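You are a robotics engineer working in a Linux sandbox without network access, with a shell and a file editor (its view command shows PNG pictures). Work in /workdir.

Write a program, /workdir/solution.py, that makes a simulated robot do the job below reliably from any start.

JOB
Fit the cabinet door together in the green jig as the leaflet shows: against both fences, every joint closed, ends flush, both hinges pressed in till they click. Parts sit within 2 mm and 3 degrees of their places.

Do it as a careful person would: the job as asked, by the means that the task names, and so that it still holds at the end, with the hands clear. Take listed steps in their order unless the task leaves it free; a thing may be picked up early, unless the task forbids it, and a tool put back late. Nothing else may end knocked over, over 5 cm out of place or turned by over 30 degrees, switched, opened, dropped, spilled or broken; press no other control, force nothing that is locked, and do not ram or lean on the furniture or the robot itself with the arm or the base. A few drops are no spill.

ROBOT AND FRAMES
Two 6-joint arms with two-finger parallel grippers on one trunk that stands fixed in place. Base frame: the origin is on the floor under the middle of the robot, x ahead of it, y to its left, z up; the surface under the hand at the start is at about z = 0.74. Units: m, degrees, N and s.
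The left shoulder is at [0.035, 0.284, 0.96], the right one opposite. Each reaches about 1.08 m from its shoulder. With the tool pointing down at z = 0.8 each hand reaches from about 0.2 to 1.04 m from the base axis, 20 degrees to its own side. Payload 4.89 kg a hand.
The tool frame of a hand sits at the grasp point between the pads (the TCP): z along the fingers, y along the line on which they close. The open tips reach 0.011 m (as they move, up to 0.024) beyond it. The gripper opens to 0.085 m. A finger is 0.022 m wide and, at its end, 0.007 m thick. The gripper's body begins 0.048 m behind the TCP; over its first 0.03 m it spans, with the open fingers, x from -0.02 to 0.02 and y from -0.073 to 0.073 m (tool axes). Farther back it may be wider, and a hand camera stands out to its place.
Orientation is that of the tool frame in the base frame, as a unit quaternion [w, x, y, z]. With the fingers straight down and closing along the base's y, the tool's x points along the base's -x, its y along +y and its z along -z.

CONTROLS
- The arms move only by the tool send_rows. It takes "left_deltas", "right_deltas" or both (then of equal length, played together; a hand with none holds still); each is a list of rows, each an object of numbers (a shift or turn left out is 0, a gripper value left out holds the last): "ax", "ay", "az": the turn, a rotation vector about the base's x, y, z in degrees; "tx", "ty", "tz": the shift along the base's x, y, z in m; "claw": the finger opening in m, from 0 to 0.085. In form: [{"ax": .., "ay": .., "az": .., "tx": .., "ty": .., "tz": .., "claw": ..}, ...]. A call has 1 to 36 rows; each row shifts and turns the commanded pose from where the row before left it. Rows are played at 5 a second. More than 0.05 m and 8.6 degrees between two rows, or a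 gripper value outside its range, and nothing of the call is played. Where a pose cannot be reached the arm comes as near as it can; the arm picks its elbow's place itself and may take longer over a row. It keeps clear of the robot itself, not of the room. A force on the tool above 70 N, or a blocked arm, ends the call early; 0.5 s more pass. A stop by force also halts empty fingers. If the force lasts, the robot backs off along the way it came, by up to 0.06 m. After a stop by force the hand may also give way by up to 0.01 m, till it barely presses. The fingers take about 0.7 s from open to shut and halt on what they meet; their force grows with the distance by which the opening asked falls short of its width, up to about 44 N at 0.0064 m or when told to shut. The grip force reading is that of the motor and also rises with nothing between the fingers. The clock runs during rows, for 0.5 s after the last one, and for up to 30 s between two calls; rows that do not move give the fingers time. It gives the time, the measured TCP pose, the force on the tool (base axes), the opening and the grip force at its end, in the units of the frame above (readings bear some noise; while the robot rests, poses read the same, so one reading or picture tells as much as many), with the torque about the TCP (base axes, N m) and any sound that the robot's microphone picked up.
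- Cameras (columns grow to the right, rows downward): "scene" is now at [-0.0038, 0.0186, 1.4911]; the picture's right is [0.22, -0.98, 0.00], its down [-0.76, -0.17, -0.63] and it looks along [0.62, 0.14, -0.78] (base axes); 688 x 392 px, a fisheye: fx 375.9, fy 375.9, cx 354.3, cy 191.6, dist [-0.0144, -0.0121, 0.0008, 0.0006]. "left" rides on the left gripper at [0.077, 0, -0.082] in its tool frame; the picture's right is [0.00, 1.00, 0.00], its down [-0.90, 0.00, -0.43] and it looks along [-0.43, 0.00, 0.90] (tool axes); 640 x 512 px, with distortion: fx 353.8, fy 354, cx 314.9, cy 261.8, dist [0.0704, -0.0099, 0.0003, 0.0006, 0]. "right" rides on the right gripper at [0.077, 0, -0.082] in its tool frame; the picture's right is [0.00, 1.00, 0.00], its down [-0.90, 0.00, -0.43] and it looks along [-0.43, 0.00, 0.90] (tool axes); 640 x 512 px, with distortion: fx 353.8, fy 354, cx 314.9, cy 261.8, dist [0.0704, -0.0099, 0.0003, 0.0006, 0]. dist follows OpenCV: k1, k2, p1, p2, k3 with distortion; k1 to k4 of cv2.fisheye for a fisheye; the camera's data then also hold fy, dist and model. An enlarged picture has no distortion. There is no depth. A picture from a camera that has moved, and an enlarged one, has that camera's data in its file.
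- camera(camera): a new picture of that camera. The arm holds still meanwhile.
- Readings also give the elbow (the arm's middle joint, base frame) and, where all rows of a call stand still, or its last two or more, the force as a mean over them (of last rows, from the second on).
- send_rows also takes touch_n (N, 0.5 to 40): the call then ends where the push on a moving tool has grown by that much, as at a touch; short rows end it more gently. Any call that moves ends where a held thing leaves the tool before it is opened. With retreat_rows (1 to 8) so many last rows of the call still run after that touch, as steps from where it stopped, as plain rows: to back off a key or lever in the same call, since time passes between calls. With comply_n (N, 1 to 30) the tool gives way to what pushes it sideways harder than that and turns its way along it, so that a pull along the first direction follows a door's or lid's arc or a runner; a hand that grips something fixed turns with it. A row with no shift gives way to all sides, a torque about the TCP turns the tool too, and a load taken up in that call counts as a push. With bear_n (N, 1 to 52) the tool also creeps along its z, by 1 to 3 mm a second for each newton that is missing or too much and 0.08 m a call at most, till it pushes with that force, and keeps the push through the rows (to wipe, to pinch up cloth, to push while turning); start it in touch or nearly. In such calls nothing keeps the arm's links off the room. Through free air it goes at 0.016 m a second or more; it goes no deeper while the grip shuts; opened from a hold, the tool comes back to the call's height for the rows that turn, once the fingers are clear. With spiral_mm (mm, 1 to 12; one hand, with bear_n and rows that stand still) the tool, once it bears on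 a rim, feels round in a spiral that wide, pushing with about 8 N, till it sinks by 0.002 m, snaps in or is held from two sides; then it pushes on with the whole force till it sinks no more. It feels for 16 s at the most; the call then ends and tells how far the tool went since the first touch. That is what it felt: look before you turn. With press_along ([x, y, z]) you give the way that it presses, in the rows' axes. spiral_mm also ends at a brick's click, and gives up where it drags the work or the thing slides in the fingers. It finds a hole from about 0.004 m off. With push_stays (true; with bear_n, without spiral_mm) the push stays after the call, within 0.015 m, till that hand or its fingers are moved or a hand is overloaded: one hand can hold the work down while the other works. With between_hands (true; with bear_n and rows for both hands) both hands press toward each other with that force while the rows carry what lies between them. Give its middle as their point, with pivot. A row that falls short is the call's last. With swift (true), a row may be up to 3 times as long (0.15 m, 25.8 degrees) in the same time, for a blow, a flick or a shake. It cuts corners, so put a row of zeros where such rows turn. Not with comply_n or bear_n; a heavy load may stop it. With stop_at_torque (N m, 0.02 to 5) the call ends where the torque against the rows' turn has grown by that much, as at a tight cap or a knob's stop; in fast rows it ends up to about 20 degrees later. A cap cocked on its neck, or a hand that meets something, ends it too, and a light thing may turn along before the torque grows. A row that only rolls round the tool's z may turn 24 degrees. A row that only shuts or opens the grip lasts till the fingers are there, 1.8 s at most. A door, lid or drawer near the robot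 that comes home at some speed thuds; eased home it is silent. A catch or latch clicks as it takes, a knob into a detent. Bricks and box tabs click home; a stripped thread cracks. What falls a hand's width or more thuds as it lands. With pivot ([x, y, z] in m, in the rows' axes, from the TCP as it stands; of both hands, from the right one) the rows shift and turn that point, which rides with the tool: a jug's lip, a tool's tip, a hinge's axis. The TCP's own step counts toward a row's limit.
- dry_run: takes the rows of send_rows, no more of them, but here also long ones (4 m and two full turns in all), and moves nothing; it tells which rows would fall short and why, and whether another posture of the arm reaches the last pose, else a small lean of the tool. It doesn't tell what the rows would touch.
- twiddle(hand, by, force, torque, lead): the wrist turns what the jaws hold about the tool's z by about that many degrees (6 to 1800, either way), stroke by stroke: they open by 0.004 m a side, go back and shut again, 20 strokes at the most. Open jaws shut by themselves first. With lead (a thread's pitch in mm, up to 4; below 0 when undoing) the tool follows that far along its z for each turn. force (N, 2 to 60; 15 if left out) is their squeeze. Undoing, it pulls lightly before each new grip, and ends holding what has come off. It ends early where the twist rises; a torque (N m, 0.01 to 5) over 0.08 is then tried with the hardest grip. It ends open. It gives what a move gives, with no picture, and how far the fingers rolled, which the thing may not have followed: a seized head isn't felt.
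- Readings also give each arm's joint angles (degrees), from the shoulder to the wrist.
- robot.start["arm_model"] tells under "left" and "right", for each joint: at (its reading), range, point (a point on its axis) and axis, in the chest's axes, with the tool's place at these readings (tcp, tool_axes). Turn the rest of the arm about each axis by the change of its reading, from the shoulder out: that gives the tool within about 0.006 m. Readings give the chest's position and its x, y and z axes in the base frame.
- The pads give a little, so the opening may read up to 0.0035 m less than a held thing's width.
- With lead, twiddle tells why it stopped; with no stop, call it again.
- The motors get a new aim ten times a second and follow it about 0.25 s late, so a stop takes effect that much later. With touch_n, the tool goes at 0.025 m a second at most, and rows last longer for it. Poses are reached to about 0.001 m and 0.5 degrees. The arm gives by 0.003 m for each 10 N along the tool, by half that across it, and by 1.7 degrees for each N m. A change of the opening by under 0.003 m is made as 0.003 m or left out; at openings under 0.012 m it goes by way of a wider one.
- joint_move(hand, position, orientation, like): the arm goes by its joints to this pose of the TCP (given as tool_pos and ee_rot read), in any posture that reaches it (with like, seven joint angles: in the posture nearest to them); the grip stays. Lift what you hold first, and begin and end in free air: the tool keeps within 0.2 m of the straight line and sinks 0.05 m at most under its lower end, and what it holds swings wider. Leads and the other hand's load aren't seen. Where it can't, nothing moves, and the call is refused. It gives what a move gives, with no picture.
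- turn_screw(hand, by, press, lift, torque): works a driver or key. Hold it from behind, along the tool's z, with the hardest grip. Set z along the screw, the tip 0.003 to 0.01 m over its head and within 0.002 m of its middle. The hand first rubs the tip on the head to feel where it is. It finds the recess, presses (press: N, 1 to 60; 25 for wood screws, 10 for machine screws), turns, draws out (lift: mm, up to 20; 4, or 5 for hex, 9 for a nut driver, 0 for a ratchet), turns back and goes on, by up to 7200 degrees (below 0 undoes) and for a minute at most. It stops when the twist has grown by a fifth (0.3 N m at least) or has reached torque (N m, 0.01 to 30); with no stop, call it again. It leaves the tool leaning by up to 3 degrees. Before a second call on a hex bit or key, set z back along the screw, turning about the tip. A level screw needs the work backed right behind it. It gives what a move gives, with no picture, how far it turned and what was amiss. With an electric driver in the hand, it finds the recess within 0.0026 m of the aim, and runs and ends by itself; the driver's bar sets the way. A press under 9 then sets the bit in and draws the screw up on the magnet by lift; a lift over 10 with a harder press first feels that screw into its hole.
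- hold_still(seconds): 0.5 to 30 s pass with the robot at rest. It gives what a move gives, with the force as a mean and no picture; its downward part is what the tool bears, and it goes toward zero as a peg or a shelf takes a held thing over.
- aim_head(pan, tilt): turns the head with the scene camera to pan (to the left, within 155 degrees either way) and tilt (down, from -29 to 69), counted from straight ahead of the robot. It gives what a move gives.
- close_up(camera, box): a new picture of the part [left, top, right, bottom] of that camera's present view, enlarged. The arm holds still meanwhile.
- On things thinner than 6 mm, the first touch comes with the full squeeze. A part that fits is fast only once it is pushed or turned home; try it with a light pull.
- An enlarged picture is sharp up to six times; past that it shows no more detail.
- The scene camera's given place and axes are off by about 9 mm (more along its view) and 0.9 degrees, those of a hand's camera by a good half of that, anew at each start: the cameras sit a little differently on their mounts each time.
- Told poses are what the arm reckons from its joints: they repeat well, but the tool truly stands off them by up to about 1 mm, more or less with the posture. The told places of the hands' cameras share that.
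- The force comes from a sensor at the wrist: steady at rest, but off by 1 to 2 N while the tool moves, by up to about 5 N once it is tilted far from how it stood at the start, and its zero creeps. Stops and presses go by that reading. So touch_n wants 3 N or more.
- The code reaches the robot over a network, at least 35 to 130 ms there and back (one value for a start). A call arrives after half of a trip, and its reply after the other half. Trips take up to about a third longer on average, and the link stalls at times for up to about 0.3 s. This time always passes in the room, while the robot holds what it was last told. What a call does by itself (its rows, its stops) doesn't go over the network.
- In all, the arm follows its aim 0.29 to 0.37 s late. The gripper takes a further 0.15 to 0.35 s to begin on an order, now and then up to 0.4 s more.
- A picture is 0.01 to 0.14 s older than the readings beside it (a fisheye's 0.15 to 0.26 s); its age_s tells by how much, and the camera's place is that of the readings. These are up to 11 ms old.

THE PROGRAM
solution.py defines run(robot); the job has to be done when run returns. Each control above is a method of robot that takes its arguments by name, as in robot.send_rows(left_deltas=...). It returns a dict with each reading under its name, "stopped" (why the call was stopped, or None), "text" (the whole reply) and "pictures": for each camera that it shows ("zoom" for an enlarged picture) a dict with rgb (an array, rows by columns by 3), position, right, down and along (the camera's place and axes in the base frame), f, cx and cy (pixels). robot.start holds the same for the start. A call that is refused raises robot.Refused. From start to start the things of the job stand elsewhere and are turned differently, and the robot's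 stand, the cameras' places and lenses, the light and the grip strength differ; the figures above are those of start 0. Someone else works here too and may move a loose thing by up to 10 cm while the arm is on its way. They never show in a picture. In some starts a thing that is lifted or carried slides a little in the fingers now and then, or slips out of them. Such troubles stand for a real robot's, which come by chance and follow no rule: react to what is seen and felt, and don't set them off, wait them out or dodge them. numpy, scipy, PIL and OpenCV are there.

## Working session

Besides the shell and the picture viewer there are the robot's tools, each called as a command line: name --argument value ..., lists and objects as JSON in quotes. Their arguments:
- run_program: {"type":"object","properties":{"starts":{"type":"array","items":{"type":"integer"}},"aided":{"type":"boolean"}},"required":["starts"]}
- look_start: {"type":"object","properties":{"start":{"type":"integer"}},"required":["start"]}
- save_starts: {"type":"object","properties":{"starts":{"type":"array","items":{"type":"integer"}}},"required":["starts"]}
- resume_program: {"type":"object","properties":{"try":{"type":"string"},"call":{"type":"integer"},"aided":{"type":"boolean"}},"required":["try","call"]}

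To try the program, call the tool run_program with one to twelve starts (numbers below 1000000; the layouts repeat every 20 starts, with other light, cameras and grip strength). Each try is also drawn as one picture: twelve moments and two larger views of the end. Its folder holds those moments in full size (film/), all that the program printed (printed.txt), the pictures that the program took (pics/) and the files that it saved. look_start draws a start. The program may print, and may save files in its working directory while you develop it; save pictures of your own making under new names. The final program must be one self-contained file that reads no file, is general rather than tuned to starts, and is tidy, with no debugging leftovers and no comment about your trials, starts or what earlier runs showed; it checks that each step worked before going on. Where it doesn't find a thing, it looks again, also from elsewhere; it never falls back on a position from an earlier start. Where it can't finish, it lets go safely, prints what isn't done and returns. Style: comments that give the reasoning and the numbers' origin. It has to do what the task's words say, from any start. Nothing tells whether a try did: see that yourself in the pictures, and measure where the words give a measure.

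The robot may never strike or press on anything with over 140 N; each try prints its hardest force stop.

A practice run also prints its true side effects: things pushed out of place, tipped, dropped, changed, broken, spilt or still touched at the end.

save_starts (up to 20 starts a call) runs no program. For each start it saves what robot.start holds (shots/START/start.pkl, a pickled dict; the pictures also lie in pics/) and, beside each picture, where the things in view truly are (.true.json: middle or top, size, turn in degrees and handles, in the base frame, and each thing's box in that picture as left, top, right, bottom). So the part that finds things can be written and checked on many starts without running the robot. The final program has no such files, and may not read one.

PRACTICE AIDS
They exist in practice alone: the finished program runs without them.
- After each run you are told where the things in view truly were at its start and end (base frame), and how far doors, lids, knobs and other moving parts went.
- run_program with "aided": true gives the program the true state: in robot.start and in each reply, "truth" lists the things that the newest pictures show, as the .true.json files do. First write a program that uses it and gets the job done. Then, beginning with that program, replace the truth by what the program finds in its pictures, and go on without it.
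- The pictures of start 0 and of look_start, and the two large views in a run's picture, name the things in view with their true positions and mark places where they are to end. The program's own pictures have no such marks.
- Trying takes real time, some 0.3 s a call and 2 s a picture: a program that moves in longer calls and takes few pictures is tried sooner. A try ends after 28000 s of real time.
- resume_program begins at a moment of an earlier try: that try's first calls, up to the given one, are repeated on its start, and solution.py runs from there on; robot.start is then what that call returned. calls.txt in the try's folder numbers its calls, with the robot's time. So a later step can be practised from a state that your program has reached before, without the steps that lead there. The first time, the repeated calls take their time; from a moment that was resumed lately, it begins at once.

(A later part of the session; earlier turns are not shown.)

```bash
cd /workdir/dev; cat p1_geometry.py p2_vision.py
```

```text
"""Fits the cabinet door together in the green jig, in the order of the leaflet.

Every part is located by fitting its known outline to the hand cameras' pictures. It is carried
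to a spot just short of its place, set down, and slid home while it lies flat, because the
tongues have only half a millimetre of play in their grooves. Each step is measured afterwards
and repeated from wherever the part then is.

Units are metres, degrees and newtons. A pose is a 4 x 4 matrix in the base frame.
"""
import functools
import itertools

import cv2
import numpy as np
from numpy.linalg import inv, norm
from scipy import ndimage
from scipy.optimize import least_squares
from scipy.spatial import KDTree
from scipy.spatial.transform import Rotation

MM = 0.001


class Trouble(Exception):
    """A step did not come out as planned; whoever catches this looks again or gives up."""


class Missing(Trouble):
    def __init__(self, name):
        super().__init__(f"the {name} is nowhere to be seen")


class Dropped(Trouble):
    def __init__(self, tool):
        super().__init__("a part slipped out of the fingers")
        self.point = tool[:3, 3]


# ---------------------------------------------------------------------------------------------
# Poses
# ---------------------------------------------------------------------------------------------

def shift(x=0.0, y=0.0, z=0.0):
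    pose = np.eye(4)
    pose[:3, 3] = x, y, z
    return pose


def turn(axis, degrees):
    i, j = {"x": (1, 2), "y": (2, 0), "z": (0, 1)}[axis]
    c, s = np.cos(np.radians(degrees)), np.sin(np.radians(degrees))
    pose = np.eye(4)
    pose[i, i], pose[i, j], pose[j, i], pose[j, j] = c, -s, s, c
    return pose


def nudged(pose, by):
    """The pose shifted by by[:3] and turned about its own origin by the vector by[3:]."""
    new = pose.copy()
    new[:3, :3] = Rotation.from_rotvec(by[3:], degrees=True).as_matrix() @ pose[:3, :3]
    new[:3, 3] += by[:3]
    return new


def apply(pose, points):
    return np.asarray(points, float) @ pose[:3, :3].T + pose[:3, 3]


def unit(vectors):
    return vectors / (norm(vectors, axis=-1, keepdims=True) + 1e-12)


def dot(a, b):
    return (a * b).sum(-1)


def yaw_of(pose):
    return np.degrees(np.arctan2(pose[1, 0], pose[0, 0]))


def tilt_of(pose):
    return np.degrees(np.arccos(np.clip(pose[2, 2], -1, 1)))


def turn_between(a, b):
    """The rotation vector, in base axes, that turns pose a into pose b."""
    return Rotation.from_matrix(b[:3, :3] @ a[:3, :3].T).as_rotvec(degrees=True)


def change(a, b):
    """The shift and the turn by which pose a is nudged into pose b."""
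    return np.r_[b[:3, 3] - a[:3, 3], turn_between(a, b)]


def apart(a, b):
    return norm(a[:3, 3] - b[:3, 3])


# ---------------------------------------------------------------------------------------------
# The things of the job. Sizes were measured on rectified close-ups and by touch.
# ---------------------------------------------------------------------------------------------

def rectangle(x0, x1, y0, y1):
    return np.array([[x0, y0], [x1, y0], [x1, y1], [x0, y1]], float)


def circle(x, y, radius, sides=16):
    angles = (np.arange(sides) + 0.5) * 2 * np.pi / sides
    return np.c_[x + radius * np.cos(angles), y + radius * np.sin(angles)]


class Shape:
    """A thing made of convex prisms (outline, bottom, top; in mm), with points along its edges.

    `tone` names the picture channel in which the thing is brighter than its surroundings.
    Of a `flat` thing the edges of the upper faces are used, of any other its silhouette.
    """

    def __init__(self, name, prisms, tone, flat=True, holes=(), spacing=4.0):
        self.name, self.tone, self.flat = name, tone, flat
        self.solids, rows = [], []
        up = np.array([0.0, 0.0, 1.0])

        def add(start, end, face_a, face_b):
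            count = max(1, round(norm(end - start) / spacing))
            for along in (np.arange(count) + 0.5) / count:
                rows.append([(start + along * (end - start)) * MM, unit(end - start), face_a, face_b])

        for outline, bottom, top in list(prisms) + [(hole[::-1], None, z) for hole, z in holes]:
            corners = np.c_[outline, np.zeros(len(outline))]
            nexts = np.roll(corners, -1, axis=0)
            sides = np.cross(unit(nexts - corners), up)
            for k, (start, end) in enumerate(zip(corners, nexts)):
                add(start + top * up, end + top * up, up, sides[k])
                if not flat:
                    add(start + bottom * up, end + bottom * up, -up, sides[k])
                    add(start + bottom * up, start + top * up, sides[k - 1], sides[k])
            if bottom is not None:
                self.solids.append((np.vstack([sides, up, -up]),
                                    np.r_[dot(sides, corners), top, -bottom] * MM))
        self.points, self.tangents, self.face_a, self.face_b = np.array(rows).transpose(1, 0, 2)
        self.skeleton = np.vstack([self.points] + [np.c_[outline, np.full(len(outline), z)] * MM
                                                   for outline, *heights in prisms for z in heights])
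        self.radius = norm(self.points, axis=1).max()
        self.size = np.ptp(self.points, axis=0)
        self.middle = self.points.min(0) + self.size / 2

    def distance(self, pose, points):
        """How far the points lie outside the thing; negative inside."""
        local = apply(inv(pose), points)
        return np.min([(local @ normals.T - offsets).max(1) for normals, offsets in self.solids], 0)

    def hides(self, pose, points, eye, margin):
        """Which points the thing, grown by the margin, covers as seen from the eye."""
        local = apply(inv(pose), points)
        sight = apply(inv(pose), eye) - local
        hidden = np.zeros(len(local), bool)
        for normals, offsets in self.solids:
            rate = sight @ normals.T + 1e-12
            crossing = (offsets + margin - local @ normals.T) / rate
            hidden |= (np.where(rate < 0, crossing, 0).max(1).clip(0)
                       < np.where(rate > 0, crossing, 1).min(1).clip(None, 1))
        return hidden

    def edges(self, pose, eye, others=()):
        """Points, directions and outward directions of the edges that show from the eye."""
        sight = apply(inv(pose), eye) - self.points
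        sees_a, sees_b = dot(sight, self.face_a) > 0, dot(sight, self.face_b) > 0
        use = sees_a if self.flat else sees_a != sees_b
        outward = self.face_b if self.flat else self.face_a + self.face_b
        points = apply(pose, self.points[use])
        free = ~self.hides(pose, points, eye, -0.1 * MM)
        for shape, other_pose in others:
            free &= ~shape.hides(other_pose, points, eye, 2 * MM)
        axes = pose[:3, :3].T
        return points[free], self.tangents[use][free] @ axes, outward[use][free] @ axes


# The jig's frame lies on the green board between the two white pads: x points to the long
# fence (115 mm away), y to the short one (165 mm away).
TABLE_GUESS = 0.74  # from the task; replaced by a touch on the board
BOARD_HEIGHT = 12 * MM
PAD_HEIGHT = 6.4 * MM
PADS = Shape("pads", [(rectangle(-42, 42, y - 28, y + 28), 0, 6.4) for y in (-70, 70)], "pale")
FENCES = Shape("fences", [(rectangle(115, 135, -185, 185), 0, 12),
                          (rectangle(-99, 115, 165, 185), 0, 12)], "pale")
BOARD = Shape("board", [(rectangle(-145, 135, -185, 185), -12, 0)], "pale", spacing=100)
TABLE = Shape("table", [(rectangle(-900, 900, -900, 900), -99, -12)], "pale", spacing=100)

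# Stiles and rails: the origin is in the middle of the underside, x runs along the length, and
# the (only) groove faces -y. Grooves are 10 mm deep and span the heights 6 to 13 mm; tenons
# stand out by 9 mm and are cut back wherever a groove runs out.
THICKNESS = 19 * MM
STILE_BODY = (rectangle(-165, 165, -28, 28), 0, 19)
RAIL_BODY = (rectangle(-59, 59, -25, 25), 0, 19)
BORES = [(circle(x, 6, 17.8, 24), 19) for x in (-100, 100)]
BORED_STILE = Shape("bored stile", [STILE_BODY], "pale", holes=BORES)
PLAIN_STILE = Shape("plain stile", [STILE_BODY], "pale")
END_RAIL = Shape("end rail", [RAIL_BODY, (rectangle(-68, 68, -15, 25), 6.5, 12.5)], "pale",
                 spacing=3)
MIDDLE_RAIL = Shape("middle rail", [RAIL_BODY, (rectangle(-68, 68, -15, 15), 6.5, 12.5)], "pale",
                    spacing=3)
STILE_ON_EDGE = Shape("stile on edge", [(rectangle(-165, 165, -9.5, 9.5), 0, 56)], "pale", flat=False)
RAIL_ON_EDGE = Shape("rail on edge", [(rectangle(-59, 59, -9.5, 9.5), 0, 50), (rectangle(-68, 68, -3, 3), 10, 40)],
                     "pale", flat=False)

# A panel has the same kind of frame. In the rack it stands on a long edge, 8 mm over the table.
PANEL_BODY = (rectangle(-67, 67, -53, 53), 0, 6)
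PANEL = Shape("panel", [PANEL_BODY], "red", flat=False)
IN_RACK = shift(z=61 * MM) @ turn("x", 90)
RACK = Shape("rack", [(rectangle(-50, 50, -60, 60), 0, 34)], "pale")
HOLDER = Shape("hinge holder", [(rectangle(-95, 95, -26, 26), 0, 22)], "pale")

# A hinge: the origin is the middle of the cup at the flange's underside, z runs up the arm,
# and the arm stands on the +y side.
HINGE_ARM = np.array([[-7.5, 6], [7.5, 6], [8.7, 7.2], [8.7, 19.8],
                      [7.5, 21], [-7.5, 21], [-8.7, 19.8], [-8.7, 7.2]])
HINGE = Shape("hinge", [(HINGE_ARM, 12, 71), (rectangle(-7, 7, -1, 13), 1.5, 14),
                        (rectangle(-32, 32, -17.1, 3.7), 0, 1.5), (circle(0, 0, 17.8), -11.2, 1.5),
                        (circle(-24.5, -9.5, 4.1, 8), -10.5, 0), (circle(24.5, -9.5, 4.1, 8), -10.5, 0)],
              "metal", flat=False, spacing=3)
FLANGE = Shape("flange with its screws", [(rectangle(-32, 32, -17.1, 3.7), 0, 1.2), (circle(0, 0, 18.2, 24), 0, 1.5),
                                          (circle(-24.5, -9.5, 3.7), 0, 1.8), (circle(24.5, -9.5, 3.7), 0, 1.8),
                                          (HINGE_ARM, 2, 71)], "metal", spacing=1.5)
SEAT = Shape("bore with its dowel holes", [], "pale",
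             holes=[(circle(0, 0, 17.8, 48), 0), (circle(-24.5, -9.5, 4.35, 24), 0), (circle(24.5, -9.5, 4.35, 24), 0)])
CUP_DEPTH = 11.5 * MM
ARM_AXIS = 13.5 * MM


def tip_reach(opening):
    """How far the fingertips stand beyond the TCP: they swing on links 57 mm long."""
    return 24 * MM - 57.15 * MM + np.sqrt((57.15 * MM) ** 2 - (opening / 2 - 5.5 * MM) ** 2)


@functools.lru_cache(maxsize=None)
def fingers(opening):
    """Both fingers in the tool frame: thin tip, backed pad and knuckle."""
    gap, tip = opening / 2 / MM, tip_reach(opening) / MM
    prisms = []
    for side in (-1, 1):
        for half_width, inner, outer, start, end in ((11, 0, 6.5, 38, 0), (8, 0, 13, 40, 6),
                                                     (16, -2, 33, 60, 38)):
            y0, y1 = sorted((side * (gap + inner), side * (gap + outer)))
            prisms.append((rectangle(-half_width, half_width, y0, y1), tip - start, tip - end))
    return Shape("fingers", prisms, "metal", flat=False, spacing=8)


# The rest of the hand in the tool frame: linkage, body, camera and the box opposite to it.
PALM = Shape("palm", [(rectangle(-20, 20, -73, 73), -92, -52), (circle(0, 0, 42), -200, -92),
                      (rectangle(38, 100, -18, 18), -120, -80), (rectangle(-57, -30, -18, 18), -122, -80)],
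             "metal", flat=False, spacing=20)


# ---------------------------------------------------------------------------------------------
# Seeing
# ---------------------------------------------------------------------------------------------

# The step in each tone that counts as half an edge: a few times the cameras' grain.
FAINT = {"pale": 0.15, "red": 0.04, "metal": 0.08}

# How freely a fit may move a pose (m along and degrees about the base's axes).
ON_SURFACE = np.array([0.01, 0.01, 1e-6, 1e-3, 1e-3, 10.0])
ANY_WAY = np.array([0.01, 0.01, 0.01, 10.0, 10.0, 10.0])


class View:
    """A hand camera's picture with its geometry; `mount` corrects the camera's told place."""

    def __init__(self, picture, mount, tool, opening):
        self.rgb = picture["rgb"]
        self.focal = np.array([picture["f"], picture.get("fy", picture["f"])])
        self.centre = np.array([picture["cx"], picture["cy"]])
        self.distortion = np.array(picture.get("dist", np.zeros(5)), float)
        self.told = shift(*picture["position"])
        axes = np.array([picture["right"], picture["down"], picture["along"]]).T
        self.told[:3, :3] = Rotation.from_matrix(axes).as_matrix()
        self.pose = self.told @ mount
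        self.tool = tool
        self.slopes = {}
        self.clear = self._mask_fingers(opening)

    @property
    def eye(self):
        return self.pose[:3, 3]

    def project(self, points):
        local = (np.asarray(points) - self.eye) @ self.pose[:3, :3]
        # The lens model only holds inside the picture, so far-off rays are kept just outside it.
        x, y = np.moveaxis((local[..., :2] / local[..., 2:].clip(1e-3)).clip(-1.5, 1.5), -1, 0)
        k1, k2, p1, p2, k3 = self.distortion
        r2 = x * x + y * y
        radial = 1 + r2 * (k1 + r2 * (k2 + r2 * k3))
        return np.stack([x * radial + 2 * p1 * x * y + p2 * (r2 + 2 * x * x),
                         y * radial + p1 * (r2 + 2 * y * y) + 2 * p2 * x * y], -1) * self.focal + self.centre

    def _mask_fingers(self, opening):
        mask = np.zeros(self.rgb.shape[:2], np.uint8)
        mask[4:-4, 4:-4] = 1
        points = fingers(opening).points
        for side in (-1, 1):
            grown = points[side * points[:, 1] > 0, None] + 2 * MM * np.r_[np.eye(3), -np.eye(3)]
            pixels = self.project(apply(self.tool, grown.reshape(-1, 3)))
            cv2.fillConvexPoly(mask, cv2.convexHull(pixels.astype(np.int32)), 0)
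        return mask

    def sample(self, image, pixels):
        grid = np.asarray(pixels, np.float32)
        values = cv2.remap(image, grid.reshape(len(grid), -1, 2), None, cv2.INTER_LINEAR)
        return values.reshape(grid.shape[:-1] + image.shape[2:])

    def shows(self, points):
        return self.sample(self.clear, self.project(points)) > 0 if len(points) else np.zeros(0, bool)

    def slope(self, tone):
        if tone not in self.slopes:
            self.slopes[tone] = edge_steps(self.rgb, tone, 1.0)
        return self.slopes[tone]

    def outline(self, shape, pose, others=()):
        """The thing's edge points in this picture, and the outward normals there."""
        points, tangents, outwards = shape.edges(pose, self.eye, others)
        seen = self.shows(points)
        points, tangents, outwards = points[seen], tangents[seen], outwards[seen]
        pixels = self.project(points)
        normals = unit(self.project(points + 1e-4 * tangents) - pixels)[:, ::-1] * [1, -1]
        return points, normals * np.sign(dot(normals, self.project(points + 1e-4 * outwards) - pixels))[:, None]


def edge_steps(rgb, tone, blur):
    """The gradient of a tone, scaled to the relative height of the step that would cause it.
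< truncated lines 332-361 >
...k in (-1, 0, 1)) / 3
    fall = -dot(slope, normals[:, None])
    fall = np.abs(fall) if shape.tone == "metal" else fall.clip(0)
    strength = fall ** 2 / (dot(slope, slope) + FAINT[shape.tone] ** 2)
    peak = (fall[:, 1:-1] >= fall[:, :-2]) & (fall[:, 1:-1] > fall[:, 2:])
    best = (peak * (strength * (1 - 0.5 * steps ** 2))[:, 1:-1]).argmax(1) + 1
    rows = np.arange(len(points))
    # The top of a parabola through the fall one pixel before and after places the edge finely.
    before, after = (np.abs(dot(view.sample(view.slope(shape.tone), line[rows, best] + k * normals), normals))
                     for k in (-1, 1))
    here = np.abs(dot(view.sample(view.slope(shape.tone), line[rows, best]), normals))
    fine = (0.5 * (after - before) / (2 * here - before - after).clip(1e-6)).clip(-0.6, 0.6)
    return (points, normals, line[rows, best] + fine[:, None] * normals,
            strength[rows, best] * peak[rows, best - 1], pixel)


def fit(views, shape, pose, freedom=ON_SURFACE, others=(), reaches=(5 * MM, 3 * MM, 2 * MM, 2 * MM)):
    """The pose near the given one at which the thing's edges lie on those of the pictures."""
    moved = np.zeros(6)
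    probes = np.diag([1e-4] * 3 + [1e-2] * 3)
    for reach in reaches:
        gaps, rates, weights = [], [], []
        for view in views:
            points, normals, found, strength, pixel = find_edges(view, shape, pose, reach, others)
            pixels, local = view.project(points), apply(inv(pose), points)
            gaps.append(dot(found - pixels, normals) * pixel)
            rates.append(np.array([dot(view.project(apply(nudged(pose, probe), local)) - pixels, normals)
                                   * pixel / probe.sum() for probe in probes]).T)
            weights.append(strength)
        gaps, rates, weights = np.concatenate(gaps), np.vstack(rates) * freedom, np.concatenate(weights)
        step = np.zeros(6)
        for width in reach * np.array([1.5, 1.0, 0.6, 0.6]):
            # Least squares that trusts an edge less the farther it lies from the rest's consensus.
            trust = weights / (1 + ((gaps - rates @ step) / width) ** 2) ** 2 / min(reach, 2 * MM) ** 2
            step = np.linalg.solve(rates.T @ (rates * trust[:, None]) + np.eye(6),
                                   rates.T @ (gaps * trust) - moved)
        moved += step
        pose = nudged(pose, step * freedom)
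    return pose


def support(views, shape, pose, others=(), within=1.0 * MM):
    """Edge points in the thing's own frame, and how well the pictures bear each out (0 to 1)."""
    places, marks = [], []
    for view in views:
        points, normals, found, strength, pixel = find_edges(view, shape, pose, 1.5 * within, others)
        gap = dot(found - view.project(points), normals) / np.maximum(within / pixel, 1.3)
        places.append(apply(inv(pose), points))
        marks.append(strength * np.exp(-0.5 * gap ** 4))
    return np.vstack(places), np.concatenate(marks)


def mean_support(views, shape, pose, within=1.0 * MM):
    marks = support(views, shape, pose, within=within)[1]
    return marks.sum() / max(len(marks), 1)


def belief(views, shape, pose, others=(), sides_needed=2):
    """The support averaged side by side, so that a long thing's short ends count in full."""
    places, marks = support(views, shape, pose, others)
    places = (places - shape.middle) / shape.size.clip(0.04)
    sides = np.c_[places, -places].argmax(1)
    means = [marks[sides == side].mean() for side in range(6) if (sides == side).sum() >= 5]
    return np.sum(means) / max(len(means), sides_needed)


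def likeliest(views, shape, poses, others=()):
    return max(((belief(views, shape, pose, others), pose) for pose in poses), key=lambda pair: pair[0],
               default=(0.0, None))


def search(views, shape, rests, centre, radius, yaws, cell, count, possible=lambda pose: True):
    """The likeliest poses of a thing that lies in one of its rests within radius of a point,
    leaving out those that the test `possible` rejects.

    The pictures are rectified to the height of each edge point. Trying all places at once then
    comes down to adding up shifted maps of edge direction.
    """
    inner, rim = int(radius / cell) + 1, int(shape.radius / cell) + 2
    ticks = np.arange(-inner - rim, inner + rim + 1) * cell
    plane = np.stack(np.meshgrid(centre[0] + ticks, centre[1] + ticks, [0.0]), -1)[:, :, 0]
    # Metal may be brighter or darker than its ground; doubling the angles drops the sign.
    power = 2 if shape.tone == "metal" else 1
    base = apply(rests[0], shape.points[0])[2]
    maps = {}

    def directions(view, level):
        if (view, level) not in maps:
            pixels = view.project(plane + [0, 0, base + level * cell])
            blur = 0.4 * cell * view.focal[0] / abs(view.eye[2] - base)
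            flat = view.sample(cv2.GaussianBlur(view.rgb, (0, 0), blur), pixels)
            steps = edge_steps(flat, shape.tone, 0.8) @ [1, 1j]
            field = (steps / np.sqrt(np.abs(steps) ** 2 + (2 * FAINT[shape.tone]) ** 2)) ** power
            field *= cv2.erode(view.sample(view.clear, pixels), np.ones((5, 5)))
            maps[view, level] = field.astype(np.complex64)
        return maps[view, level]

    size = 2 * inner + 1
    peaks = []
    for rest, yaw in itertools.product(rests, yaws):
        pose = shift(*centre[:2]) @ turn("z", yaw) @ rest
        total, used = np.zeros((size, size), np.complex64), 1e-9
        for view in views:
            edges = shape.edges(pose, view.eye)
            points, tangents, outwards = (part[::len(edges[0]) // 70 + 1] for part in edges)
            across = np.cross(tangents, points - view.eye)
            inward = unit(across[:, :2] * -np.sign(dot(across, outwards))[:, None]) @ [1, -1j]
            cells = np.round((points - [centre[0], centre[1], base]) / cell).astype(int) + [rim, rim, 0]
            for (i, j, level), weight in zip(cells, (inward ** power).astype(np.complex64)):
                total += directions(view, level)[j:j + size, i:i + size] * weight
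            used += len(points)
        score = total.real / used
        tops = np.argwhere(score == ndimage.maximum_filter(score, 9))
        for j, i in tops[np.argsort(-score[tuple(tops.T)])[:count]]:
            peaks.append((score[j, i], shift((i - inner) * cell, (j - inner) * cell) @ pose))
    chosen = []
    for _, pose in sorted(peaks, key=lambda peak: -peak[0]):
        if possible(pose) and all(apart(pose, other) > 4 * cell or norm(turn_between(pose, other)) > 15 for other in chosen):
            chosen.append(pose)
            if len(chosen) == count:
                break
    return chosen


def detect(views, shape, rests, centre, radius, yaws, others=(), count=6, possible=lambda pose: True):
    """Fitted poses with their beliefs, the best first, and no two of them in one spot."""
    poses = [fit(views, shape, pose, others=others)
             for pose in search(views, shape, rests, centre, radius, yaws, 3 * MM, count, possible)]
    found = []
    for mark, pose in sorted(((belief(views, shape, pose, others), pose) for pose in poses),
                             key=lambda pair: -pair[0]):
        middle = apply(pose, shape.middle)
        if all((np.abs(apply(inv(other), middle) - shape.middle) > shape.size.clip(0.08) / 2).any()
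               for _, other in found):
            found.append((mark, pose))
    return found


def paleness(view, points):
    return view.sample(view.rgb.astype(np.float32), view.project(points)).min(-1)


def rail_grooves(view, pose):
    """Whether the -y and the +y side of a rail is grooved; None if the picture cannot tell.

    Beside a groove the tenon is cut back, so the ground shows there in place of pale wood.
    """
    grooved = []
    for side in (-1, 1):
        shares = []
        for end in (-1, 1):
            patch = np.array([[end * x, side * y, 12.5] for x in (64, 65, 66) for y in (19, 20.5, 22)]) * MM
            points = apply(pose, patch)
            beyond = points + 0.03 * unit(points - view.eye)
            if view.shows(points).all() and not MIDDLE_RAIL.hides(pose, beyond, view.eye, 0.5 * MM).any():
                tenon = paleness(view, apply(pose, patch * [1, 0.4, 1])).mean()
                ground = paleness(view, apply(pose, patch + [end * 8 * MM, 0, 0])).mean()
                if tenon > 1.3 * ground:
                    shares.append((paleness(view, points).mean() - ground) / (tenon - ground))
        if not shares or 0.4 < np.mean(shares) < 0.6:
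            return None
        grooved.append(np.mean(shares) < 0.5)
    return grooved


def banding(view, pose, side):
    """How strongly a stile's long face is striped: a groove shows as bands, a plain face is even."""
    points = apply(pose, np.array([[[x, side * 28, z] for z in np.arange(3.5, 16)]
                                   for x in range(-60, 61, 4)]) * MM)
    seen = view.shows(points.reshape(-1, 3)).reshape(points.shape[:2]).all(1)
    if seen.sum() < 8:
        raise Trouble("the stile's edge is not in view")
    profile = np.median(np.log(paleness(view, points[seen]) + 10), axis=0)
    return np.abs(np.diff(profile, 2)).sum()


def red_mask(view):
    """Where the picture is clearly redder than the brown table that fills most of it."""
    rgb = cv2.GaussianBlur(view.rgb.astype(np.float32), (0, 0), 1.2) + 10
    redness = (rgb[..., 0] - rgb[..., 1]) / (rgb[..., 0] + rgb[..., 1])
    return ((redness > np.percentile(redness[redness > 0], 35) + 0.06) & (view.clear > 0)).astype(np.uint8)


def red_share(view, mask, pose, others):
    """How much of a panel at this pose would show, and show red."""
    points = apply(pose, np.array([[x, y, 3] for x in range(-60, 61, 10) for y in range(-45, 46, 10)]) * MM)
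    red = view.sample(mask, view.project(points)) > 0
    for shape, place in others:
        red &= ~shape.hides(place, points, view.eye, MM)
    return red.mean()


def red_sheets(view, whole, known):
    """Poses at which a panel would fill a red patch of the picture. Patches are taken both whole
    and less the panels at the known poses, which may adjoin or lie under the one sought."""
    rest = whole.copy()
    for pose in known:
        cv2.fillConvexPoly(rest, cv2.convexHull(view.project(apply(pose, PANEL.skeleton)).astype(np.int32)), 0)
    corners = np.c_[PANEL_BODY[0], np.zeros(4)] * MM
    poses = []
    for mask in (rest, whole)[:1 + bool(known)]:
        mask = cv2.morphologyEx(mask, cv2.MORPH_OPEN, np.ones((5, 5)))
        for patch in cv2.findContours(mask, cv2.RETR_EXTERNAL, cv2.CHAIN_APPROX_SIMPLE)[0]:
            hull = cv2.convexHull(patch)
            if cv2.contourArea(patch) < 2000 or len(hull) < 4:
                continue
            lens = np.array([[view.focal[0], 0, view.centre[0]], [0, view.focal[1], view.centre[1]], [0, 0, 1]])
            quad = cv2.approxPolyN(hull, 4).reshape(4, 2).astype(float)
            for first in (0, 1):
                _, turns, places, _ = cv2.solvePnPGeneric(corners, np.roll(quad, first, axis=0), lens, view.distortion,
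                                                          flags=cv2.SOLVEPNP_IPPE)
                poses += [view.pose @ nudged(np.eye(4), np.r_[place.ravel(), np.degrees(swing.ravel())]) @ shift(z=-3 * MM)
                          for swing, place in zip(turns, places) if np.isfinite(swing).all()]
    return poses


def glints(view, centre, radius):
    """Spots where bare metal shines, the brightest first. Metal mostly mirrors the brown table,
    but its curved parts show small highlights that are far bluer than table or wood."""
    cell = 2 * MM
    rgb = cv2.GaussianBlur(view.rgb.astype(np.float32), (0, 0), 0.8) + 5
    brown = (view.clear > 0) & (rgb[..., 0] > rgb[..., 1])
    if not brown.any():
        return []
    red, green, blue = np.moveaxis(rgb / np.median(rgb[brown], axis=0), -1, 0)
    small = blue - cv2.morphologyEx(blue, cv2.MORPH_OPEN, np.ones((15, 15)))
    shine = (blue > 1.12 * red) & (green < 1.5 * red) & (blue > 1.1) & (small > 0.35) & (view.clear > 0)
    ticks = np.arange(-radius, radius, cell)
    plane = np.stack(np.meshgrid(centre[0] + ticks, centre[1] + ticks, [centre[2]]), -1)[:, :, 0]
    share = cv2.GaussianBlur(view.sample(shine.astype(np.float32), view.project(plane)), (0, 0), 8)
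    # Highlights cover 7 to 35 % of a hinge's surroundings, and 1 % of a nail's.
    tops = np.argwhere((share == ndimage.maximum_filter(share, 31)) & (share > 0.025))
    return [plane[tuple(top)] for top in sorted(tops, key=lambda top: -share[tuple(top)])]


def find_green_board(picture):
    """The jig's pose, to a few centimetres, from a picture of the head camera; or None."""
    rgb = cv2.GaussianBlur(picture["rgb"].astype(np.float32), (0, 0), 1.5) + 5
    green = (rgb[..., 1] > 1.25 * rgb[..., 0]) & (rgb[..., 1] > 0.98 * rgb[..., 2])
    labels, count = ndimage.label(ndimage.binary_opening(green, iterations=2))
    lens = np.array([[picture["f"], 0, picture["cx"]], [0, picture["fy"], picture["cy"]], [0, 0, 1]])
    eye, height = np.array(picture["position"]), TABLE_GUESS + BOARD_HEIGHT
    for label in range(1, count + 1):
        pixels = np.argwhere(labels == label)[:, None, ::-1].astype(float)
        rays = cv2.fisheye.undistortPoints(pixels.copy(), lens, np.array(picture["dist"], float))[:, 0]
        rays = np.c_[rays, np.ones(len(rays))] @ [picture["right"], picture["down"], picture["along"]]
        places = eye + rays * (height - eye[2]) / rays[:, 2:]
        middle, size, angle = cv2.minAreaRect(places[:, :2].astype(np.float32))
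        # Inside its fences the board measures 0.26 by 0.35 m, and its middle is 15 and 10 mm
        # off the jig's origin.
        if np.allclose(sorted(size), (0.26, 0.35), atol=0.05):
            return shift(*middle, height) @ turn("z", (angle + 45) % 90 - 45) @ shift(15 * MM, 10 * MM)
    return None


def calibrate(views, sightings, jig):
    """The camera's mount error and the jig's pose that explain the pads in all the views."""
    edges = [find_edges(view, PADS, pose, 1.5 * MM) for view, pose in zip(views, sightings)]
    # The task gives the mount errors as some 5 mm (more along the view) and half a degree.
    spread = np.array([0.005, 0.005, 0.01, 0.5, 0.5, 0.5, 1.0, 1.0, 1.0, 100.0])

    def unpack(x):
        x = x * spread
        return nudged(np.eye(4), x[:6]), nudged(jig, np.r_[x[6:9], 0, 0, x[9]])

    def misses(x):
        mount, pose = unpack(x)
        parts = [x]
        for view, sighting, (points, normals, found, strength, _) in zip(views, sightings, edges):
            view.pose = view.told @ mount
            parts.append(dot(view.project(apply(pose @ inv(sighting), points)) - found, normals) * strength)
        return np.concatenate(parts)

    rough = least_squares(misses, np.zeros(10), x_scale="jac")
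    best = least_squares(misses, rough.x, loss="soft_l1", f_scale=0.5, x_scale="jac")
    return *unpack(best.x), np.median(np.abs(misses(best.x)))
```

```bash
cd /workdir/dev; sed -n 75,112p p2_vision.py; cat p3_arm.py
```

```text
def edge_steps(rgb, tone, blur):
    """The gradient of a tone, scaled to the relative height of the step that would cause it.

    Being relative, it does not depend on exposure or colour cast. Pale wood is the only thing
    that is bright in all three channels; the panels are redder than all around them.
    """
    smooth = cv2.GaussianBlur(rgb.astype(np.float32), (0, 0), blur) + 10
    if tone == "red":
        level = (smooth[..., 0] - smooth[..., 1]) / (smooth[..., 0] + smooth[..., 1])
        scale = np.ones_like(level)
    else:
        level = smooth.min(-1) if tone == "pale" else smooth.mean(-1)
        scale = cv2.GaussianBlur(level, (0, 0), 5 * blur)
    return np.stack(np.gradient(level)[::-1], -1) * (3.2 * blur / scale[..., None])


def find_edges(view, shape, pose, reach, others=()):
    """For each edge point of the thing, the likeliest edge in the picture within reach of it.

    Gives the points, their normals, the pixels found, the edges' strengths (0 to 1) and the
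    size of a pixel at each point.
    """
    points, normals = view.outline(shape, pose, others)
    pixel = norm(points - view.eye, axis=1) / view.focal[0]
    if not len(points):
        return points, normals, normals, pixel, pixel
    steps = np.linspace(-1, 1, 25)
    span = np.maximum(reach / pixel, 2.0)
    pixels = view.project(points)
    line = pixels[:, None] + (span[:, None] * steps)[..., None] * normals[:, None]
    beside = normals[:, None, ::-1] * [1.5, -1.5]
    slope = sum(view.sample(view.slope(shape.tone), line + k * beside) for k in (-1, 0, 1)) / 3
    fall = -dot(slope, normals[:, None])
    fall = np.abs(fall) if shape.tone == "metal" else fall.clip(0)
    strength = fall ** 2 / (dot(slope, slope) + FAINT[shape.tone] ** 2)
    peak = (fall[:, 1:-1] >= fall[:, :-2]) & (fall[:, 1:-1] > fall[:, 2:])
    best = (peak * (strength * (1 - 0.5 * steps ** 2))[:, 1:-1]).argmax(1) + 1
# ---------------------------------------------------------------------------------------------
# Moving
# ---------------------------------------------------------------------------------------------

OPEN, DRAG_OPENING = 0.085, 0.05
DOWN = np.array([0.0, 0.0, -1.0])
CAMERA_PLACE = np.array([0.077, 0.0, -0.082])  # in the tool frame, from the task
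CAMERA_SIGHT = np.array([-0.43, 0.0, 0.903])

# Metres and degrees a row; the controller takes 0.05 m and 8.6 degrees at most.
BRISK, STEADY, GENTLE = (0.045, 8.4), (0.025, 6.0), (0.008, 3.0)


def pointing_down(yaw=0.0, lean=0.0, roll=0.0):
    """The tool's orientation. At yaw 0 the fingers close along y and the camera is on the -x
    side; lean swings the fingers forward about their closing line, roll swings them to +y."""
    return turn("z", yaw) @ turn("x", roll) @ turn("y", 180 - lean)


def lean_of(tool):
    return 180 - tilt_of(tool)


class Arm:
    """One arm with its gripper and its camera."""

    def __init__(self, robot, name, readings):
        self.robot, self.name, self.readings = robot, name, readings
        self.side = 1 if name == "left" else -1
        self.mount = np.eye(4)
        self.loaded = False  # whether the fingers hold something that would fall if they opened
        self.source = None  # the pose in which they took it, and how far it may hang below the TCP
        self.heard = ""
        self.jig = None  # as this arm reckons it, which takes up the arm's own error
        model = robot.start["arm_model"][name]
        points = np.array(model["point"])
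        self.base = points[0] + robot.start["chest position"]
        axes = np.array(model["axis"])
        self.upper, self.fore = norm(np.cross(points[3:5] - points[2:4], axes[1]), axis=1)
        self.wrist_side = norm(points[5] - points[4])
        self.wrist_link, self.hand_length = np.abs(axes[5:7] @ (model["tcp"] - points[5]))
        self.offset = abs((points[5] - points[0]) @ axes[1])
        self.limits = np.delete(np.array(model["range"]), 2, axis=0)
        self.start_pose = self.pose

    @property
    def pose(self):
        w, x, y, z = self.readings[self.name + "_ee_rot"]
        pose = shift(*self.readings[self.name + "_tool_pos"])
        pose[:3, :3] = Rotation.from_quat([x, y, z, w]).as_matrix()
        return pose

    @property
    def opening(self):
        return self.readings[self.name + "_grip_width"]

    @property
    def force(self):
        return np.array(self.readings[self.name + "_contact_force"])

    def heard_click(self):
        return "snap" in self.heard or "click" in self.heard

    def posture(self, pose):
        """The six joint angles for a tool pose in the arm's elbow-up posture, and the places of
        elbow and wrist joints. Out of reach, the elbow comes out straight. The right arm is
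        the left one mirrored."""
        mirror = np.array([1, self.side, 1])
        tool_x, tool_z = pose[:3, 0] * mirror, pose[:3, 2] * mirror
        wrist = (pose[:3, 3] - self.base) * mirror - self.hand_length * tool_z
        heading = np.arctan2(wrist[1], wrist[0]) + np.arcsin(min(self.offset / norm(wrist[:2]), 1))
        ahead = np.array([np.cos(heading), np.sin(heading), 0.0])
        outward, up = np.array([-ahead[1], ahead[0], 0.0]), np.array([0.0, 0.0, 1.0])
        pitch = np.arctan2(-tool_z @ ahead, -tool_z[2])
        link = np.cos(pitch) * ahead - np.sin(pitch) * up
        bend = wrist - self.wrist_link * link
        cosine = np.clip(((bend @ ahead) ** 2 + bend[2] ** 2 - self.upper ** 2 - self.fore ** 2)
                         / (2 * self.upper * self.fore), -1, 1)
        elbow = np.arccos(cosine)
        shoulder = (np.arctan2(bend @ ahead, bend[2])
                    - np.arctan2(self.fore * np.sin(elbow), self.upper + self.fore * cosine))
        angles = np.degrees([-heading, shoulder, elbow, shoulder + elbow - pitch,
                             np.pi / 2 + np.arcsin(np.clip(tool_z @ outward, -1, 1)),
                             np.arctan2(np.cross(link, tool_x) @ tool_z, -link @ tool_x)])
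        places = np.array([self.upper * (np.sin(shoulder) * ahead + np.cos(shoulder) * up),
                           bend + self.wrist_side * outward, bend, wrist])
        return angles, places * mirror + self.base

    def reaches(self, pose):
        """Whether the arm takes this pose with ease and clear of table, leaflet and side wall."""
        angles, places = self.posture(pose)
        if (angles < self.limits[:, 0] + 4).any() or (angles > self.limits[:, 1] - 4).any():
            return False
        # A straight elbow, a folded wrist or a wrist over the shoulder makes it slow and inexact.
        if angles[2] < 18 or abs(angles[4] - 90) > 68 or norm((places[3] - self.base)[:2]) < 2 * self.offset:
            return False
        if self.jig is None:
            return True
        # The joint housings are 0.06 m in radius at most. The wall stands 0.8 m left of the jig;
        # the leaflet leans back from 0.2 m behind the jig's middle to 0.27 m over the table.
        x, y, z = (places - self.jig[:3, 3]).T
        at_leaflet = (abs(y) < 0.33) & (z < 0.33) & (x > 0.14 + 0.3 * z)
        return bool(y.max() < 0.68 and z.min() > 0.1 and not at_leaflet.any())

    def rolling(self, *poses):
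        """How many degrees the wrist has to roll on the way from here through these poses."""
        return np.abs(np.diff([self.posture(pose)[0][5] for pose in (self.pose, *poses)])).sum()

    def slides(self, start, end):
        """Whether the hand gets from one pose to the other without winding its wrist back."""
        return self.reaches(start) and self.reaches(end) and self.rolling(start, end) - self.rolling(start) < 150

    def send(self, rows, other_rows=(), **options):
        """Plays rows, 36 a call, along with any for the other arm. True if a touch that was
        asked for ended them."""
        for first in range(0, len(rows), 36):
            deltas = {key: part[first:first + 36] for key, part in zip(("left_deltas", "right_deltas"),
                                                                     (rows, other_rows)[::self.side]) if part}
            try:
                reply = self.robot.send_rows(**deltas, **options)
            except self.robot.Refused as refusal:
                raise Trouble(f"a move was refused: {refusal}") from refusal
            self.readings.update(reply)
            self.heard += str(reply.get("heard", ""))
            if reply["stopped"]:
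                if "left the tool" in reply["stopped"]:
                    if not self.loaded:
                        return True  # the fingertips only came off something that they had pressed on
                    self.loaded = False
                    raise Dropped(self.pose)
                if "spiral_mm" in options or "touch_n" in options and "as was asked" in reply["stopped"]:
                    return True
                raise Trouble(reply["stopped"])
            if "out of reach" in reply["text"]:
                raise Trouble(f"the {self.name} arm fell short of its aim")
        return False

    def drawn_in(self, pose, bend):
        """The pose, drawn towards the shoulder as far as it takes to bend the elbow by so much."""
        inward = unit((self.base - pose[:3, 3])[:2])
        options = (shift(*inward * distance) @ pose for distance in np.arange(0, 0.16, 0.003))
        return next((option for option in options if self.posture(option)[0][2] > bend), pose)

    def path(self, start, end, shares):
        """Poses along a straight line. Where the wrist would roll into its stop on the way, it
        rolls evenly from its first angle to its last instead, the long way round if need be."""
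        poses = [start] + [self.drawn_in(nudged(start, change(start, end) * t), 10) for t in shares[1:-1]] + [end]
        rolls = np.array([self.posture(pose)[0][5] for pose in poses])
        if np.abs(np.unwrap(rolls, period=360)).max() < self.limits[5, 1] - 2:
            return poses
        surplus = rolls - rolls[0] - shares * (rolls[-1] - rolls[0])
        return [pose @ turn("z", self.side * angle) for pose, angle in zip(poses, surplus)]

    def rows_between(self, start, end, pace):
        """Rows along the path that ease in and out and nowhere exceed the pace."""
        length = duration(start, end, pace)
        for _ in range(4):
            speeds = np.array([1.0] if length < 0.5 else [0.5] + [1.0] * int(length) + [0.5])
            poses = self.path(start, end, np.r_[0, np.cumsum(speeds) / speeds.sum()])
            longest = max(duration(a, b, pace) for a, b in itertools.pairwise(poses))
            if longest <= 1:
                break
            length = longest * speeds.sum()
        return [row(a, b) for a, b in itertools.pairwise(poses)]

    def move(self, *poses, pace=BRISK, claw=None, **options):
        stops = [self.pose, *poses]
        rows = [step for a, b in zip(stops, stops[1:]) if not np.allclose(a, b, atol=1e-4)
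                for step in self.rows_between(a, b, pace)] + [{}]
        if claw is not None:
            rows[0]["claw"] = float(claw)
        return self.send(rows, **options)

    def settle(self, pose, free=(0, 0, 1)):
        """Takes out the millimetre by which a move may miss. The controller ignores steps that
        small, so the correction goes by way of a point 3 mm off in a direction that is free."""
        for _ in range(2):
            miss = apart(self.pose, pose)
            if miss > 6 * MM or miss < 0.45 * MM and norm(turn_between(self.pose, pose)) < 0.35:
                break
            detour = shift(*3 * MM * unit(np.array(free))) @ pose
            self.send([row(self.pose, detour), row(detour, pose), {}])
        if apart(self.pose, pose) > 2.5 * MM:
            raise Trouble(f"the {self.name} hand was held back")

    def raised(self, pose, height):
        """The pose lifted to at least that height, and drawn in as far as the reach demands."""
        return self.drawn_in(shift(z=max(0.0, height - pose[2, 3])) @ pose, 16)

    def travel(self, pose, height, **options):
        """Up to that height, across, and down to the pose. A hand that leans far is
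        straightened for the way, so that the wrist does not swing wide."""
        ends = [self.raised(self.pose, height), self.raised(pose, height)]
        straight = [self.raised(nudged(end, np.r_[0, 0, 0, lean_of(end) * unit(np.cross(end[:3, 2], DOWN))]), height)
                    for end in ends if lean_of(end) > 42]
        self.move(ends[0], *straight, ends[1], pose, **options)

    def feel(self, way, force, step=2 * MM):
        """Goes along a vector till the push has grown by the force. True if it did."""
        count = int(norm(way) / step) + 1
        return self.send([row(np.eye(4), shift(*np.asarray(way) / count))] * count, touch_n=force)

    def relax(self):
        """Takes back two thirds of the present push; the arm gives 0.4 mm for each newton."""
        self.send([row(np.eye(4), shift(*self.force * 0.27 * MM))])

    def grip(self, opening):
        self.send([{"claw": float(opening)}, {}])

    def view(self, around=None, size=None):
        """A picture; enlarged to a square of that size if a point to look around is given."""
        if around is None:
            picture = self.robot.camera(camera=self.name)["pictures"][self.name]
        else:
            lens = self.robot.start["pictures"][self.name]
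            wide = View(lens, self.mount, self.start_pose, OPEN)
            point = apply(self.start_pose @ inv(self.pose), around)
            half = size / 2 * wide.focal[0] / norm(point - wide.eye)
            limit = np.array(wide.rgb.shape[1::-1])
            half = min(half, limit.min() / 2)
            middle = wide.project(point).clip(half, limit - half)
            box = [int(value) for value in np.r_[middle - half, middle + half]]
            picture = self.robot.close_up(camera=self.name, box=box)["pictures"]["zoom"]
        return View(picture, self.mount, self.pose, self.opening)


def row(start, end):
    return {key: float(value) for key, value in zip(("tx", "ty", "tz", "ax", "ay", "az"), change(start, end))}


def duration(start, end, pace):
    """How many rows a straight move takes."""
    return (norm(change(start, end).reshape(2, 3), axis=1) / pace).max()


def aimed(point, distance, yaw, lean, roll=0.0):
    """The tool pose from which the hand camera has the point in the middle of its picture."""
    return shift(*point) @ pointing_down(yaw, lean, roll) @ shift(*-(CAMERA_PLACE + distance * CAMERA_SIGHT))


def at_tips(point, opening, yaw=0.0, lean=0.0, roll=0.0):
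    """The tool pose that has the fingertips astride the point, their lowest corners level with it."""
    corner = 11 * MM * abs(np.sin(np.radians(lean)))
    return shift(*point) @ shift(z=corner) @ pointing_down(yaw, lean, roll) @ shift(z=-tip_reach(opening))


def clearance(tool, opening, obstacles):
    """How near the hand comes to any of the obstacles (pairs of shape and pose)."""
    points = apply(tool, np.vstack([fingers(opening).skeleton, PALM.skeleton]))
    return min((shape.distance(pose, points).min() for shape, pose in obstacles), default=1.0)
```

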